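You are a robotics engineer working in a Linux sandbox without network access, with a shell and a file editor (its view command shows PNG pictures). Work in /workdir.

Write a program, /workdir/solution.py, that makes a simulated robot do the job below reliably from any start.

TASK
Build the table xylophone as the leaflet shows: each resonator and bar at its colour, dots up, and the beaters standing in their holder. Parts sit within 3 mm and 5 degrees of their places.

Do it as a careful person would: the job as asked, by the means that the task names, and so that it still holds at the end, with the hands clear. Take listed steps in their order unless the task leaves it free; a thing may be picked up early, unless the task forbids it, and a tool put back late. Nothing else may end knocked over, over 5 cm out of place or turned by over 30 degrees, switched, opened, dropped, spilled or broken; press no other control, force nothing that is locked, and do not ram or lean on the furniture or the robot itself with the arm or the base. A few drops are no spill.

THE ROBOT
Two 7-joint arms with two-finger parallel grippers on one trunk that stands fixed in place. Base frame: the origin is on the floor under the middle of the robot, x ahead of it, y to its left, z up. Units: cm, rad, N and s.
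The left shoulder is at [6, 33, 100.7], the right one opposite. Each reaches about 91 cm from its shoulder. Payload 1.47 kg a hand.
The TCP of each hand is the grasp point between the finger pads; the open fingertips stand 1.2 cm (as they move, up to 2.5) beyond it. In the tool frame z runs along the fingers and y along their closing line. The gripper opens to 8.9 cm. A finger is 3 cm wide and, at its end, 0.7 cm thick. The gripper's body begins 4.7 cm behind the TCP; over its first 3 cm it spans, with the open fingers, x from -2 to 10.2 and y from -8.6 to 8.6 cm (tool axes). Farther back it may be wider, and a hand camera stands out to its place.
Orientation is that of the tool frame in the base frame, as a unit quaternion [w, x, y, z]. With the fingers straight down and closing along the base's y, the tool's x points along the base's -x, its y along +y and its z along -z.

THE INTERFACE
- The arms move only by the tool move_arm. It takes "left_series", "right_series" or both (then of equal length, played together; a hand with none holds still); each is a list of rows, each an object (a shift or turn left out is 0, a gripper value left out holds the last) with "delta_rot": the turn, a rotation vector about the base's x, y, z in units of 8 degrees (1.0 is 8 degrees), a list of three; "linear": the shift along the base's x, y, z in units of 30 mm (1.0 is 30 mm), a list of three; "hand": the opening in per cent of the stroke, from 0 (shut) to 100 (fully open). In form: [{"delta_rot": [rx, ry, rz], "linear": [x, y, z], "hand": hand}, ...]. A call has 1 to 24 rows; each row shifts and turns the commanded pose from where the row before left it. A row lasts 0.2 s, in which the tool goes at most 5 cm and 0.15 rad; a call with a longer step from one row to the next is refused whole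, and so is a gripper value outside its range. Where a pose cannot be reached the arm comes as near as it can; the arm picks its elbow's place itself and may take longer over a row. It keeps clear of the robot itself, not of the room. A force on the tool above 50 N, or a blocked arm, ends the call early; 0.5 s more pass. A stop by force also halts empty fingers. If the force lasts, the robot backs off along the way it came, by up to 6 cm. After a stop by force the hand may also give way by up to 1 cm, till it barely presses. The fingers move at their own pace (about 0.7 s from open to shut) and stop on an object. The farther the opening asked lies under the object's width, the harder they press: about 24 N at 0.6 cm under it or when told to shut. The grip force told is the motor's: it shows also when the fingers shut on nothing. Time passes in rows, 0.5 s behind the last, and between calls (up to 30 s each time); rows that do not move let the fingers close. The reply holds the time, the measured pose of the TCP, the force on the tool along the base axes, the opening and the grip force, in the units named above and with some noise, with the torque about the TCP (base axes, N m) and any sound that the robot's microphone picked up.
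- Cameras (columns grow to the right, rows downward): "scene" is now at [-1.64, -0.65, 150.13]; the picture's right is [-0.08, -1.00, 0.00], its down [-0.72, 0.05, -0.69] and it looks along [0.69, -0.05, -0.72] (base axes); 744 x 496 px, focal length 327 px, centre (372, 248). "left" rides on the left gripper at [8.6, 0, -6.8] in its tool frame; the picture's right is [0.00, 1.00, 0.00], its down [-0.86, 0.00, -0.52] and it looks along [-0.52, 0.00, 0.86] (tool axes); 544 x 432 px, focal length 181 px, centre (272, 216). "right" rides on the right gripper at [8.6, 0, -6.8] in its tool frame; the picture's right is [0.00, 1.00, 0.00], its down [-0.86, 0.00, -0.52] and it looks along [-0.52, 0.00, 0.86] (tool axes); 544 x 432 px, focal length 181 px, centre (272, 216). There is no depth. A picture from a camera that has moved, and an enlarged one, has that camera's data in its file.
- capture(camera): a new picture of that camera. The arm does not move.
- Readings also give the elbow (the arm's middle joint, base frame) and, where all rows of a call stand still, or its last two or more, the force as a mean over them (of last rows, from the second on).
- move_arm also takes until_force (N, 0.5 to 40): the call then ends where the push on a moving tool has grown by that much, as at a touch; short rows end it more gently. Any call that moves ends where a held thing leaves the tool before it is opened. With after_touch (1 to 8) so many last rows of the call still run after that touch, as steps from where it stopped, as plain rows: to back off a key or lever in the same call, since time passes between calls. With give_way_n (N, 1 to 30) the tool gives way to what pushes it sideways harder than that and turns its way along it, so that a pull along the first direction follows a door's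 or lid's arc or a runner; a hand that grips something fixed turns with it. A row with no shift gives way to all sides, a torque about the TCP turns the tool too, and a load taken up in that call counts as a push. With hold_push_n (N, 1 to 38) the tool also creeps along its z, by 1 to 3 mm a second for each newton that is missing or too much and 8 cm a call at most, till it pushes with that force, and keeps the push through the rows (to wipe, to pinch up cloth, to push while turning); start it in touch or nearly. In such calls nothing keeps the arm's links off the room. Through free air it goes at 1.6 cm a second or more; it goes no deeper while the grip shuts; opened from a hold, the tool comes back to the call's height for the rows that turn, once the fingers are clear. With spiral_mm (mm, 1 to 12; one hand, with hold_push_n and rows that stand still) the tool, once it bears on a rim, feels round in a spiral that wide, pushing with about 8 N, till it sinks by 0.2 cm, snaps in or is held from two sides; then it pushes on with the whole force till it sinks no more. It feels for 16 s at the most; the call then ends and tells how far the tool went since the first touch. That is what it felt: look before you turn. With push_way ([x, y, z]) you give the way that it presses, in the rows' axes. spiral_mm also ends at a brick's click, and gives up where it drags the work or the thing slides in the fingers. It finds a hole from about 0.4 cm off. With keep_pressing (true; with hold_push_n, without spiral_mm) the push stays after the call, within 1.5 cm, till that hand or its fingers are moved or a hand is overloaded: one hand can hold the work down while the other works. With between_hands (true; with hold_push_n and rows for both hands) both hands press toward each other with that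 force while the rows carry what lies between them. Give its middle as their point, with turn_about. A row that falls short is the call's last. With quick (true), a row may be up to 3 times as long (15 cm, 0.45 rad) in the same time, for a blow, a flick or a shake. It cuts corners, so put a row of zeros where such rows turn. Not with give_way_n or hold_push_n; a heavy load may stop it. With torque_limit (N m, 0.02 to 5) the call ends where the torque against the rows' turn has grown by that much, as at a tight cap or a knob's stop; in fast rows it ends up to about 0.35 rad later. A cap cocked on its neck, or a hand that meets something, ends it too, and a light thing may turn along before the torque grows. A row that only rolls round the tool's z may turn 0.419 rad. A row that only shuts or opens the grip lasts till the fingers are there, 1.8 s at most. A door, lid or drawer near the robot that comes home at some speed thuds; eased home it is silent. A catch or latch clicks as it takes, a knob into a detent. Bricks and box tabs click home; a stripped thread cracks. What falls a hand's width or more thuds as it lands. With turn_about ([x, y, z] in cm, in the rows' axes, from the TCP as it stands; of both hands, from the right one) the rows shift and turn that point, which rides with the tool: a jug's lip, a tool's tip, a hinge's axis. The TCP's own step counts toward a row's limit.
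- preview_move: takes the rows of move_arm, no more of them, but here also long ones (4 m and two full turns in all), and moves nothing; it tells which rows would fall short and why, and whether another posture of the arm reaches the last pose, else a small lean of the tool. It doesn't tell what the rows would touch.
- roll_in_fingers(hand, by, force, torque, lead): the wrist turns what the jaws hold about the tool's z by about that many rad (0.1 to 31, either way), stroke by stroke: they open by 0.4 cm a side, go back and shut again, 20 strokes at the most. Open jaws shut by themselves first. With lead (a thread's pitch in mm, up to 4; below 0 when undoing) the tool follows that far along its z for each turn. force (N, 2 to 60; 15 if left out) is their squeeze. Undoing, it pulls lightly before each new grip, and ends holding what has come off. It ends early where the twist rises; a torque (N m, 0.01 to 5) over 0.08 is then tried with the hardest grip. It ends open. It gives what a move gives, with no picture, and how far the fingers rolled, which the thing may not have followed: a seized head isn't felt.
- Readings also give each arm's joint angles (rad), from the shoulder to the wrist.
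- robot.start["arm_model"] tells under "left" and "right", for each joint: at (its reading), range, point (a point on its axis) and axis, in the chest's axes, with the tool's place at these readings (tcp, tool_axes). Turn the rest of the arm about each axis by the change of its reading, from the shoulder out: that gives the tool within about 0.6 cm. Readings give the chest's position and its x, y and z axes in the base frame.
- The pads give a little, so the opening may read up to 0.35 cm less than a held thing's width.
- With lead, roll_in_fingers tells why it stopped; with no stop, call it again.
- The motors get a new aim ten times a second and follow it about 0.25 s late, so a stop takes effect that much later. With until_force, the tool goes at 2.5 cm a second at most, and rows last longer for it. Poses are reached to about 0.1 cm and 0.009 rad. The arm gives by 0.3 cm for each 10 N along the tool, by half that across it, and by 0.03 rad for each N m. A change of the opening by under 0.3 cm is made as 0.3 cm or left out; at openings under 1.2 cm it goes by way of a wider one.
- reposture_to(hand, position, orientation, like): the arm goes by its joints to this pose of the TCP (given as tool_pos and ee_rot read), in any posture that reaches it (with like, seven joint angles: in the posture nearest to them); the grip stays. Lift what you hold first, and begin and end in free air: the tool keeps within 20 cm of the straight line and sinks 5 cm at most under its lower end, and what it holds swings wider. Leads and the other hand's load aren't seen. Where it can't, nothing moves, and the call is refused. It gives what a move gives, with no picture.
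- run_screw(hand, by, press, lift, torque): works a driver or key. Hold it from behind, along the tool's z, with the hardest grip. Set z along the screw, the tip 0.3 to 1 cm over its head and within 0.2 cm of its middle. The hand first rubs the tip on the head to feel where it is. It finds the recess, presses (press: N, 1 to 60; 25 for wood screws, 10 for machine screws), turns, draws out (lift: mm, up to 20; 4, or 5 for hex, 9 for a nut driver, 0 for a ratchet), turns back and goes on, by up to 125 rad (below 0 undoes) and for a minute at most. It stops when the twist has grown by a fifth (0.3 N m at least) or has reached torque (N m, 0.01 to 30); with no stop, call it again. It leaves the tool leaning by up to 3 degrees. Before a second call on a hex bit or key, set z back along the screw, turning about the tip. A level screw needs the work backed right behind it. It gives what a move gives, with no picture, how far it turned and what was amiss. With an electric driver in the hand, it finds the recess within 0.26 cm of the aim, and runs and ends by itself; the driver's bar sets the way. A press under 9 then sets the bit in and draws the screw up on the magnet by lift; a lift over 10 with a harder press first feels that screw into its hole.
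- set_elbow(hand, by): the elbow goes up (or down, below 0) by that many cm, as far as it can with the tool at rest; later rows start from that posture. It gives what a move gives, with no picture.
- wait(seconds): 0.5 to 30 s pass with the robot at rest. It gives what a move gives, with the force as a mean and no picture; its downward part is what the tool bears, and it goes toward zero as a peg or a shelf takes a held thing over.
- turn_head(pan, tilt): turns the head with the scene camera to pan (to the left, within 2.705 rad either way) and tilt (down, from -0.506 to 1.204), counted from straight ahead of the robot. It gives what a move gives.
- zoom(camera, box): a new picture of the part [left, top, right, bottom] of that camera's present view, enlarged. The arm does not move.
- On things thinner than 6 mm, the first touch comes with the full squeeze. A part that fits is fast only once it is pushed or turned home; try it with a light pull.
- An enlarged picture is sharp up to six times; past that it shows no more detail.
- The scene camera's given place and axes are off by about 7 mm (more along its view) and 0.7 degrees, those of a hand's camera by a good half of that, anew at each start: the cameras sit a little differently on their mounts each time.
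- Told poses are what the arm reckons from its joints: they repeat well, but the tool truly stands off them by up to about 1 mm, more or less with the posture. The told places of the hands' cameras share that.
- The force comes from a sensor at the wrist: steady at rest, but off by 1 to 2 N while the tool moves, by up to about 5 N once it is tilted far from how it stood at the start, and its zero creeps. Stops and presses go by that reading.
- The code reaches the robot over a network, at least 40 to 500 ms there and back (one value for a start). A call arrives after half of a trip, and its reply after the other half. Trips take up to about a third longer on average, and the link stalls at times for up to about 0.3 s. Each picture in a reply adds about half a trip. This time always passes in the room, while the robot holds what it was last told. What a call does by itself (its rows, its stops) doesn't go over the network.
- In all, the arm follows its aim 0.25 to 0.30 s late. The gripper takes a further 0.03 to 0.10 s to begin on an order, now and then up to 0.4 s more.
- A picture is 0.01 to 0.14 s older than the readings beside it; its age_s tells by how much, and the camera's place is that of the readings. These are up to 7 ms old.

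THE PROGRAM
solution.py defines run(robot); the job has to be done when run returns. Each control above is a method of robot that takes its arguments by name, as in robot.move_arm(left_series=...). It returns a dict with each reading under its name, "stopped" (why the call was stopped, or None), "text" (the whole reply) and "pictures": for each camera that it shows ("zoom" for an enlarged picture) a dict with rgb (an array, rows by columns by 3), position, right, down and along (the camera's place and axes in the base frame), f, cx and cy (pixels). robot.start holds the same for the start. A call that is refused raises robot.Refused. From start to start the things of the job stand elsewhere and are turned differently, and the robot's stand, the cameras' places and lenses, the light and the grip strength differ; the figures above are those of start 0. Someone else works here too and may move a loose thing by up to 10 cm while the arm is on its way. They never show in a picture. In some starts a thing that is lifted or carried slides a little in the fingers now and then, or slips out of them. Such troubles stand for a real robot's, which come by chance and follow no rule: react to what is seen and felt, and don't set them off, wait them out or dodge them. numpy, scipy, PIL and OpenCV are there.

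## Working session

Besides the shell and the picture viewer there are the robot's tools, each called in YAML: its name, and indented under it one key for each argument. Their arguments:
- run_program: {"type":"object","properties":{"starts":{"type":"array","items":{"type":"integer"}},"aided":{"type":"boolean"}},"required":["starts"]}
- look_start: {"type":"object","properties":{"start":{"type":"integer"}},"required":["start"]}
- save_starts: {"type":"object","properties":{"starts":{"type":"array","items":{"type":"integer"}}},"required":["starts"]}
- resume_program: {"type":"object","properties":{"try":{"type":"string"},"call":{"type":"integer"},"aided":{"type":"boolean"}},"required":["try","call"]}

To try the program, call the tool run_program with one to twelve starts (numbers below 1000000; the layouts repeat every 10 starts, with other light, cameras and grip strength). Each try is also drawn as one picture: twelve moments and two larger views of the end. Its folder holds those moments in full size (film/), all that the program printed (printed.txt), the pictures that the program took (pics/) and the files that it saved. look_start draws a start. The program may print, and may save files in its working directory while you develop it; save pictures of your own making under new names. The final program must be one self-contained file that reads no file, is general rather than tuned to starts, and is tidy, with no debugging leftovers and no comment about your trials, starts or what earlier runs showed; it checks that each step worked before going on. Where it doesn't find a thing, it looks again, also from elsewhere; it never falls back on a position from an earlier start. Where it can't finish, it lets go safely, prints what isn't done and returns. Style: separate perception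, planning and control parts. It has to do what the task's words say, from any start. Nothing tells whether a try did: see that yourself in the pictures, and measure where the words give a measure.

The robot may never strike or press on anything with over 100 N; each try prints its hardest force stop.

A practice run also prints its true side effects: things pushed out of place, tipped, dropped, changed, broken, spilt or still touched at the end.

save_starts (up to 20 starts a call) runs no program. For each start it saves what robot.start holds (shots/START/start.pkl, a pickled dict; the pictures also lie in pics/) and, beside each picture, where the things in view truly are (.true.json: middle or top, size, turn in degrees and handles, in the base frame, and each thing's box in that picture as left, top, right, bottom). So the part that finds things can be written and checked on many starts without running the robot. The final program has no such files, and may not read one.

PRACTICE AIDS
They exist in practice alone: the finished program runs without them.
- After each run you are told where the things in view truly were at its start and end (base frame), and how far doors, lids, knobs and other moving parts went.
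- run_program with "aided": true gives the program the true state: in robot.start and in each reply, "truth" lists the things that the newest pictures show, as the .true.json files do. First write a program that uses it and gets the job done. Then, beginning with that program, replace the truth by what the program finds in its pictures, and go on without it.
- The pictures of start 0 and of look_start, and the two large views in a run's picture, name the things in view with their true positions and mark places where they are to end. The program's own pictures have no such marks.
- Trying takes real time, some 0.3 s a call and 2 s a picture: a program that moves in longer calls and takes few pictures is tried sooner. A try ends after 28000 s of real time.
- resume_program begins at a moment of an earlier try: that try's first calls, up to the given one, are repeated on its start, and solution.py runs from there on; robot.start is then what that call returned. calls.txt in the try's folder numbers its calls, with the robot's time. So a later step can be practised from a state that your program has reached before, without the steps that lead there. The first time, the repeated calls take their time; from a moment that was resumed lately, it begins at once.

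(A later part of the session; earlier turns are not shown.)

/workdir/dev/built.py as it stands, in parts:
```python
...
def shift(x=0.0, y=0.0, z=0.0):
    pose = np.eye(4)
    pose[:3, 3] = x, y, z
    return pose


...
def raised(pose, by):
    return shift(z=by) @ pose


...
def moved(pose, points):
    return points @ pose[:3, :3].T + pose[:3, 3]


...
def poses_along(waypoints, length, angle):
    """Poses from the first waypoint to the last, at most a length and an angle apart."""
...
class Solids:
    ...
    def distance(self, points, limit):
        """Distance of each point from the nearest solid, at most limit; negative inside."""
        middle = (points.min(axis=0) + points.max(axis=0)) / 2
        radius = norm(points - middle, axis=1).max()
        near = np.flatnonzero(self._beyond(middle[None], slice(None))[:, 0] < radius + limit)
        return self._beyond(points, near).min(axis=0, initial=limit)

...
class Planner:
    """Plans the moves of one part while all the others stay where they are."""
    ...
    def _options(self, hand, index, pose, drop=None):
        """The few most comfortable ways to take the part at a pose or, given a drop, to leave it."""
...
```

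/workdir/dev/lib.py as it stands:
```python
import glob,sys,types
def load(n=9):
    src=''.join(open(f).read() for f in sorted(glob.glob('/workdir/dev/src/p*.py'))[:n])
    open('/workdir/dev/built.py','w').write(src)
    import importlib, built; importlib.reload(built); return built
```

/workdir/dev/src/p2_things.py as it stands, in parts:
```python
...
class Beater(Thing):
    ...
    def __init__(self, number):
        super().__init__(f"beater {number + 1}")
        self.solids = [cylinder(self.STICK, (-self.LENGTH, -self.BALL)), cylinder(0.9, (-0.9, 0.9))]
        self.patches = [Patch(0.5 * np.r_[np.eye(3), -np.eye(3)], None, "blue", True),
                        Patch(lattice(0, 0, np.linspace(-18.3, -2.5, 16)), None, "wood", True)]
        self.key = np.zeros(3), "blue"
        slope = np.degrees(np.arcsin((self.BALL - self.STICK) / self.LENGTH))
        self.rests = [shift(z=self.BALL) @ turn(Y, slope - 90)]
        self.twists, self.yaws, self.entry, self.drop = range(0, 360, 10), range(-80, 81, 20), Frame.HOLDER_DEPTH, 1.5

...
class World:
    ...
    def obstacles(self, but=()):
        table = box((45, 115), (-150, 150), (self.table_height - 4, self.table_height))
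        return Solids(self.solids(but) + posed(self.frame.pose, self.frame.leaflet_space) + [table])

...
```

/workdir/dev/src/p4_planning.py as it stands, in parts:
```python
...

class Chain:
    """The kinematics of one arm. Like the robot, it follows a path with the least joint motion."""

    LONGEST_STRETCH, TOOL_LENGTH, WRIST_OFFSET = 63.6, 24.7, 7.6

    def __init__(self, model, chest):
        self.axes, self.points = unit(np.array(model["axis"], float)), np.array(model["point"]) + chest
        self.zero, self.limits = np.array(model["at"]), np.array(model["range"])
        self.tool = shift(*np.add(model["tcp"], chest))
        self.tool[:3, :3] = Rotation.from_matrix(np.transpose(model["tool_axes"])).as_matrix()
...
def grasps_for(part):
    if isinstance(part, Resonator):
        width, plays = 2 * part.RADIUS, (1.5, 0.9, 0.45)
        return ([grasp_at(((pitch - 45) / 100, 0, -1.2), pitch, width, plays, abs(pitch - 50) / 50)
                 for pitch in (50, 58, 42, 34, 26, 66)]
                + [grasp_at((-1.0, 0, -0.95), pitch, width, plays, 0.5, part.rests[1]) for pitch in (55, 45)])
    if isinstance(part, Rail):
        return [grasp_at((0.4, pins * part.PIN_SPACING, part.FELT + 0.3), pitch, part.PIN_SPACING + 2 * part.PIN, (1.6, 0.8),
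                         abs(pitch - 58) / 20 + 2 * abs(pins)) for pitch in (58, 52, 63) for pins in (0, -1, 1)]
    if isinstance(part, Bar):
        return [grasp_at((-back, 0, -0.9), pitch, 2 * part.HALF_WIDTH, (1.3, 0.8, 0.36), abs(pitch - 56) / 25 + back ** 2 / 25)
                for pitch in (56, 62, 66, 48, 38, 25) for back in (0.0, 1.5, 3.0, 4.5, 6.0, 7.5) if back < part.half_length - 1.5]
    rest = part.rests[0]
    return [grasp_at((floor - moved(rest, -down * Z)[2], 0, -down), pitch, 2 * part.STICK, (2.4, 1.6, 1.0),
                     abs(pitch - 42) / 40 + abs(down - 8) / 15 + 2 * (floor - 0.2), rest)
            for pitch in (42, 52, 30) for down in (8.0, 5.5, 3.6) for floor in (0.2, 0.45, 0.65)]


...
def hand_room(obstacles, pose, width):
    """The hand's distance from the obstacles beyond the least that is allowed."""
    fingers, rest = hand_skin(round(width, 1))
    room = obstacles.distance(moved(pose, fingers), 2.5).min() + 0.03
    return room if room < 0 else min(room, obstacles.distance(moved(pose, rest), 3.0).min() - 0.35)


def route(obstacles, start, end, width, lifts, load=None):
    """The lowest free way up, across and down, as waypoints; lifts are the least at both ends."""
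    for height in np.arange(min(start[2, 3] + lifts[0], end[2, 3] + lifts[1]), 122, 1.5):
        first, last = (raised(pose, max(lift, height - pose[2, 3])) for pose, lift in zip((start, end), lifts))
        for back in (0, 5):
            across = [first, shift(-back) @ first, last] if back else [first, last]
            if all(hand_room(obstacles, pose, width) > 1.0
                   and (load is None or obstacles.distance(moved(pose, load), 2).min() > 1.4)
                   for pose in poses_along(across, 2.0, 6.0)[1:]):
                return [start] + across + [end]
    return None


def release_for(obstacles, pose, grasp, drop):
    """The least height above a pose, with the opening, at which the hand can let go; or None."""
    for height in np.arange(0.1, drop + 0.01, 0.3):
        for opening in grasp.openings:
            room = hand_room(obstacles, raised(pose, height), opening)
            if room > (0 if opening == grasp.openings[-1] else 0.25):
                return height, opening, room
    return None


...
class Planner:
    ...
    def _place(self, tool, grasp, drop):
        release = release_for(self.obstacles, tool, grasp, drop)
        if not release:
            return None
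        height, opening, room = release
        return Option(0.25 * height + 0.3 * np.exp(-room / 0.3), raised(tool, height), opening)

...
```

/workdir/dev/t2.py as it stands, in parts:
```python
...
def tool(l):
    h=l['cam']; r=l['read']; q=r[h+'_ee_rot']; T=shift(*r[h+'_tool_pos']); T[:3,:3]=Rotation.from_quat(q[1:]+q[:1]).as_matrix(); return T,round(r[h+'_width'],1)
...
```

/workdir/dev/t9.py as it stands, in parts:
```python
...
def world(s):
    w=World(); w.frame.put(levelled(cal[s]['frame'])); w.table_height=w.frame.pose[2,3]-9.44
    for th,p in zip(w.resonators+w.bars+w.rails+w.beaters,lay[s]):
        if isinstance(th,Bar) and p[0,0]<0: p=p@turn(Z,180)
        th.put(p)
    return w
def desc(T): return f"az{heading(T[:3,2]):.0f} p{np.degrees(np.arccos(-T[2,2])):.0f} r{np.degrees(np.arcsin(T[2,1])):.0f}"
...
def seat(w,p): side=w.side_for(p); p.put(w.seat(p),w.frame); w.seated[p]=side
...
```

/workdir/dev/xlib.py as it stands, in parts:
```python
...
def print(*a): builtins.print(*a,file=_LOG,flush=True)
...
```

```bash
cd /workdir/dev; python3 - <<'E'
s=open('src/p4_planning.py').read()
s=s.replace("(2.4, 1.6, 1.0),","(2.4, 1.6, 0.9),").replace("for down in (8.0, 5.5, 3.6) for floor in (0.2, 0.45, 0.65)]","for down in (8.0, 5.5, 3.2) for floor in (0.2, 0.4, 0.58, 0.76)]")
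s=s.replace('''            if all(hand_room(obstacles, pose, width) > 1.0
                   and (load is None or obstacles.distance(moved(pose, load), 2).min() > 1.4)
                   for pose in poses_along(across, 2.0, 6.0)[1:]):
                return [start] + across + [end]
''','''            if all(hand_room(obstacles, pose, width) > 1.0
                   and (load is None or obstacles.distance(moved(pose, load), 2).min() > 1.4)
                   for pose in poses_along(across, 2.0, 6.0)[1:]):
                upright = poses_along([start, first], 2.0, 6.0)[1:] + poses_along([end, last], 2.0, 6.0)[1:]
                free = all(hand_room(obstacles, pose, width) > 0 for pose in upright)
                return [start] + across + [end] if free else None
''')
open('src/p4_planning.py','w').write(s)
s=open('src/p2_things.py').read()
s=s.replace("= range(0, 360, 10), range(-80, 81, 20), Frame","= np.arange(0, 360, 7.5), range(-80, 81, 20), Frame")
open('src/p2_things.py','w').write(s)
E
export OMP_NUM_THREADS=1; python3 -c "import lib; lib.load(4)"; (timeout 560 python3 t9.py 0 0 10 11 12 13 14 > o1 2>&1 & sleep 2; timeout 560 python3 t9.py 0 0 15 16 17 18 19 > o2 2>&1; wait); cat o1 o2
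```

```text
10
  orange bar      r  c2.8/1.8 pick az-3 p48 r-0 o4.5 place az-1 p48 r0 lift16 1.9s
  beater 2        r  c2.5/0.7 pick az87 p43 r7 o1.7 place az7 p46 r0 lift28 0.7s
  beater 1        l STAGE [54. 21.] c2.7/0.7 pick az-90 p43 r-7 o2.4 place az20 p42 r0 lift14 3.5s
11
  orange bar      r STAGE [ 60. -30.] c0.8/0.0 pick az-8 p56 r0 o4.5 place az-45 p56 r0 lift2 1.6s
  beater 2        r  c2.3/0.6 pick az89 p43 r7 o1.7 place az5 p46 r0 lift26 0.6s
  beater 1        l  c3.7/1.4 pick az-73 p37 r-22 o1.7 place az-33 p58 r0 lift22 11.3s
12
  beater 1        r  c2.0/0.3 pick az92 p42 r-0 o2.4 place az4 p46 r0 lift28 0.5s
  beater 2        l STAGE [66. 36.] c3.0/1.4 pick az-56 p37 r-22 o1.7 place az12 p31 r-7 lift15 7.9s
13
  beater 1        l STAGE [54. 21.] c2.9/1.1 pick az-75 p44 r-15 o1.7 place az20 p42 r0 lift15 2.7s
14
  orange bar      r STAGE [ 62. -24.] c0.4/0.0 pick az3 p56 r-0 o4.5 place az-15 p56 r0 lift3 1.4s
  beater 2        l  c2.5/0.6 pick az-74 p30 r0 o3.2 place az-31 p58 r0 lift24 1.2s
15
  beater 1        r  c2.4/0.7 pick az83 p43 r7 o1.7 place az8 p46 r0 lift28 0.7s
  beater 2        l  c2.9/1.1 pick az-75 p44 r-15 o1.7 place az-37 p46 r0 lift24 0.9s
16
  beater 1        l STAGE [56. 21.] c2.5/0.6 pick az-89 p52 r-0 o3.2 place az20 p52 r0 lift15 3.0s
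17
  FAIL ['beater 1'] 33
18
  beater 1        l  c2.2/0.3 pick az-86 p42 r-0 o3.2 place az-36 p46 r0 lift24 0.6s
19
  purple bar      l STAGE [ 60. -30.] c1.0/0.4 pick az-28 p48 r0 o4.5 place az-30 p48 r0 lift15 2.0s
  beater 1        l STAGE [ 54. -21.] c2.8/1.4 pick az-64 p33 r-15 o1.7 place az-20 p30 r0 lift2 3.3s
```

```bash
cd /workdir/dev; cat > t10.py <<'E'
from t9 import *
w=world(17)
for p in w.resonators+w.rails+w.bars+[w.beaters[1]]: seat(w,p)
P=Planner(w,chains,w.beaters[0]); st=P.part.pose
for i,g in enumerate(P.grasps):
    for o in P._options('left',i,st):
        T=o.pose
        print(i,round(g.cost,1),desc(T),round(o.cost,1),o.opening,[round(float(hand_room(P.obstacles,raised(T,h),o.opening)),1) for h in range(0,16,2)])
E
OMP_NUM_THREADS=1 python3 t10.py | cut -c1-230
```

```text
3 1.1 az-77 p46 r-22 1.4 1.7 [0.2, -0.4, -0.9, -0.3, 1.2, 2.1, 2.3, 2.5]
7 1.3 az-77 p46 r-22 1.5 1.7 [0.1, -0.7, -1.0, -0.2, 0.7, 1.6, 1.9, 2.5]
11 1.4 az-77 p46 r-22 1.4 1.7 [0.2, -0.9, -0.4, 0.1, 0.4, 0.8, 1.2, 2.5]
15 1.4 az-83 p55 r-22 1.6 1.7 [0.2, -0.5, -0.9, -0.8, 0.1, 2.0, 2.3, 2.5]
19 1.5 az-83 p55 r-22 1.6 1.7 [0.2, -0.7, -1.0, -0.6, 0.3, 1.4, 1.9, 2.5]
27 1.4 az-66 p37 r-22 1.2 1.7 [0.2, -0.1, -0.4, 0.7, 2.0, 2.1, 2.3, 2.5]
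31 1.6 az-66 p37 r-22 1.3 1.7 [0.1, -0.4, -0.8, 0.3, 1.3, 1.7, 1.9, 2.5]
```

```bash
cd /workdir/dev; python3 - <<'E'
s=open('src/p4_planning.py').read()
s=s.replace('''class Chain:
''','''def above(tool, height):
    """The tool drawn up by a height, along the faces of its finger pads."""
    way = Z - tool[2, 1] * tool[:3, 1]
    return shift(*way * height / way[2]) @ tool


class Chain:
''')
s=s.replace("first, last = (raised(pose, max(","first, last = (above(pose, max(")
s=s.replace("hand_room(obstacles, raised(pose, height), opening)","hand_room(obstacles, above(pose, height), opening)").replace("raised(tool, height), opening)","above(tool, height), opening)")
open('src/p4_planning.py','w').write(s)
E
export OMP_NUM_THREADS=1; python3 -c "import lib; lib.load(4)"; (timeout 560 python3 t9.py 1 5 10 11 12 13 14 > o1 2>&1 & sleep 2; timeout 560 python3 t9.py 1 5 15 16 17 18 19 > o2 2>&1; wait); cat o1 o2 | grep -v " r  c[12]"
```

```text
10
  beater 1        l STAGE [ 54. -21.] c2.5/0.8 pick az-83 p44 r-15 o1.7 place az-20 p42 r0 lift2 2.7s
11
  beater 1        l STAGE [54. 21.] c2.8/1.1 pick az-82 p33 r-15 o1.7 place az20 p30 r0 lift3 2.8s
12
  beater 2        l  c2.6/1.1 pick az-65 p33 r-15 o1.7 place az-18 p58 r0 lift20 1.9s
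13
  beater 1        l STAGE [54. 21.] c2.9/1.1 pick az-75 p44 r-15 o1.7 place az20 p42 r0 lift15 2.6s
14
  beater 2        l  c2.5/0.6 pick az-74 p30 r0 o3.2 place az-31 p58 r0 lift24 1.1s
15
  beater 2        l  c2.9/1.1 pick az-75 p44 r-15 o1.7 place az-37 p46 r0 lift24 1.0s
16
  beater 1        l  c3.0/1.4 pick az-66 p33 r-15 o1.7 place az-36 p58 r0 lift24 1.3s
17
  beater 1        l STAGE [63. 30.] c2.9/1.1 pick az-77 p46 r-22 o1.7 place az-0 p42 r0 lift15 3.1s
  beater 1        l  c1.2/0.2 pick az-0 p42 r0 o3.2 place az-38 p46 r0 lift26 0.6s
18
  beater 1        l  c2.2/0.3 pick az-86 p42 r-0 o3.2 place az-36 p46 r0 lift24 0.6s
19
  beater 1        l STAGE [ 54. -21.] c2.6/1.2 pick az-64 p33 r-15 o1.7 place az-20 p30 r0 lift2 2.9s
```

```bash
cd /workdir; cat dev/e6.py; cut -c1-150 runs/009_start0/out.txt | sed -e 's/ q \[.*//' | head -70; tail -5 runs/009_start0/calls.txt | cut -c1-300
```

```text
def run(robot):
    x=X(robot)
    x.repo('right',[50,-40,103],ori(0,45))
    x.repo('left',[65,15,100],ori(0,50))
    R=ori(-4,58); p=np.array([85,2,95.])
    x.repo('left',p,R,like=[0.42,1.16,-0.14,0.87,-0.9,0.23,1.16])
    def st(tag):
        P,RR=x.pose('left'); P2,R2=x.fk('left',np.array(x.last['left_joint angles']))
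        print(tag,P-p,np.degrees(Rot.from_matrix(RR@R.T).as_rotvec()).round(2),np.degrees(Rot.from_matrix(R2@R.T).as_rotvec()).round(2))
    def mv(lin=(0,0,0),rot=(0,0,0),n=1,z=0,**k):
        x.up(robot.move_arm(left_series=[{'linear':[a/3/n for a in lin],'delta_rot':[a/8/n for a in rot]}]*n+[{}]*z,**k))
    st('start')
    for i in range(3): mv(); st('zero')
    x.up(robot.wait(seconds=1)); st('wait')
    for i in range(8): mv(rot=(0,0,0.1)); st('yaw+.1')
    for i in range(5): mv(rot=(0,0,-0.16)); st('yaw-.16')
    for i in range(6): mv(lin=(0,0,-0.25)); st('down')
    for i in range(3): mv(lin=(0,0,0.5),n=2,z=2); st('up')
    for i in range(3): mv(lin=(0,0,-0.5),n=3,until_force=5); st('guard')
    for i in range(3): mv(lin=(0.03,0,0)); st('x+.03')
ik [ 0.066 -0.56  -0.251  2.721  0.052  0.191 -0.249] 0.0002667721154253207
right t 3.4 to [ 50 -40 103] err [-0.03 -0.02 -0.03] [0.106 0.078 0.044]
ik [ 0.27   0.115 -0.008  2.1   -1.231  0.211  1.395] 0.0014145351210843246
left t 8.8 to [ 65  15 100] err [ 0.01  0.07 -0.05] [-0.048 -0.055  0.104]
ik [ 0.44   0.962 -0.125  1.058 -0.917  0.247  1.15 ] 6.099564108299819e-05
left t 11.1 to [85.  2. 95.] err [ 0.04 -0.02  0.02] [0.07  0.2   0.104]
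start [ 0.04 -0.02  0.02] [0.07 0.2  0.1 ] [0.13 0.1  0.17]
zero [0.03 0.   0.01] [0.07 0.2  0.1 ] [0.11 0.14 0.11]
zero [0.03 0.   0.01] [0.07 0.2  0.1 ] [0.21 0.13 0.05]
zero [0.03 0.   0.01] [0.07 0.2  0.1 ] [0.21 0.13 0.05]
wait [0.03 0.   0.01] [0.07 0.2  0.1 ] [0.21 0.13 0.05]
yaw+.1 [0.03 0.   0.01] [0.07 0.2  0.1 ] [0.21 0.13 0.05]
yaw+.1 [0.03 0.   0.01] [0.07 0.2  0.1 ] [0.21 0.13 0.05]
yaw+.1 [0.03 0.   0.01] [0.07 0.2  0.1 ] [0.21 0.13 0.05]
yaw+.1 [ 0.01 -0.07  0.02] [0.1  0.2  0.52] [0.14 0.23 0.51]
yaw+.1 [ 0.03 -0.01  0.01] [0.1  0.2  0.52] [0.22 0.16 0.59]
yaw+.1 [ 0.03 -0.01  0.01] [0.1  0.2  0.52] [0.22 0.16 0.59]
yaw+.1 [ 0.03 -0.01  0.01] [0.1  0.2  0.52] [0.22 0.16 0.59]
yaw+.1 [ 0.03 -0.01  0.01] [0.1  0.2  0.52] [0.22 0.16 0.59]
yaw-.16 [ 0.03 -0.01  0.01] [0.1  0.2  0.52] [0.22 0.16 0.59]
yaw-.16 [ 0.03 -0.01  0.01] [0.1  0.2  0.52] [0.22 0.16 0.59]
yaw-.16 [ 0.03 -0.01  0.01] [0.1  0.2  0.52] [0.22 0.16 0.59]
yaw-.16 [0.04 0.02 0.01] [0.07 0.1  0.11] [0.2  0.1  0.17]
yaw-.16 [0.03 0.   0.02] [0.07 0.1  0.11] [0.2  0.1  0.06]
down [ 0.03 -0.03 -0.23] [0.13 0.2  0.  ] [ 0.11  0.16 -0.01]
down [ 0.02 -0.02 -0.48] [0.12 0.1  0.01] [0.12 0.13 0.04]
down [ 0.01 -0.02 -0.72] [0.07 0.2  0.1 ] [0.11 0.13 0.16]
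down [ 0.03  0.01 -0.97] [0.07 0.2  0.1 ] [0.13 0.13 0.09]
down [ 0.02 -0.04 -1.17] [0.06 0.04 0.1 ] [0.17 0.08 0.04]
down [ 0.03 -0.07 -1.52] [0.22 0.04 0.06] [ 0.17  0.1  -0.01]
up [ 0.03 -0.03 -0.97] [0.06 0.04 0.1 ] [0.28 0.09 0.1 ]
up [ 0.02  0.04 -0.49] [0.06 0.04 0.1 ] [0.05 0.08 0.07]
up [ 0.03  0.   -0.01] [0.06 0.04 0.1 ] [0.07 0.08 0.04]
guard [ 0.03 -0.03 -0.53] [0.13 0.2  0.  ] [0.13 0.16 0.1 ]
guard [ 0.05  0.03 -0.98] [0.17 0.2  0.16] [0.13 0.09 0.03]
guard [ 0.02  0.   -1.56] [0.12 0.04 0.  ] [0.12 0.06 0.01]
x+.03 [ 0.03  0.   -1.55] [0.12 0.04 0.  ] [ 0.06  0.12 -0.01]
x+.03 [ 0.03  0.01 -1.55] [0.12 0.04 0.  ] [ 0.06  0.12 -0.01]
x+.03 [ 0.14 -0.03 -1.53] [0.12 0.04 0.  ] [0.02 0.03 0.03]
31 40.1 s move_arm
32 41.5 s move_arm
33 42.4 s move_arm
34 43.3 s move_arm
35 44.3 s move_arm
```

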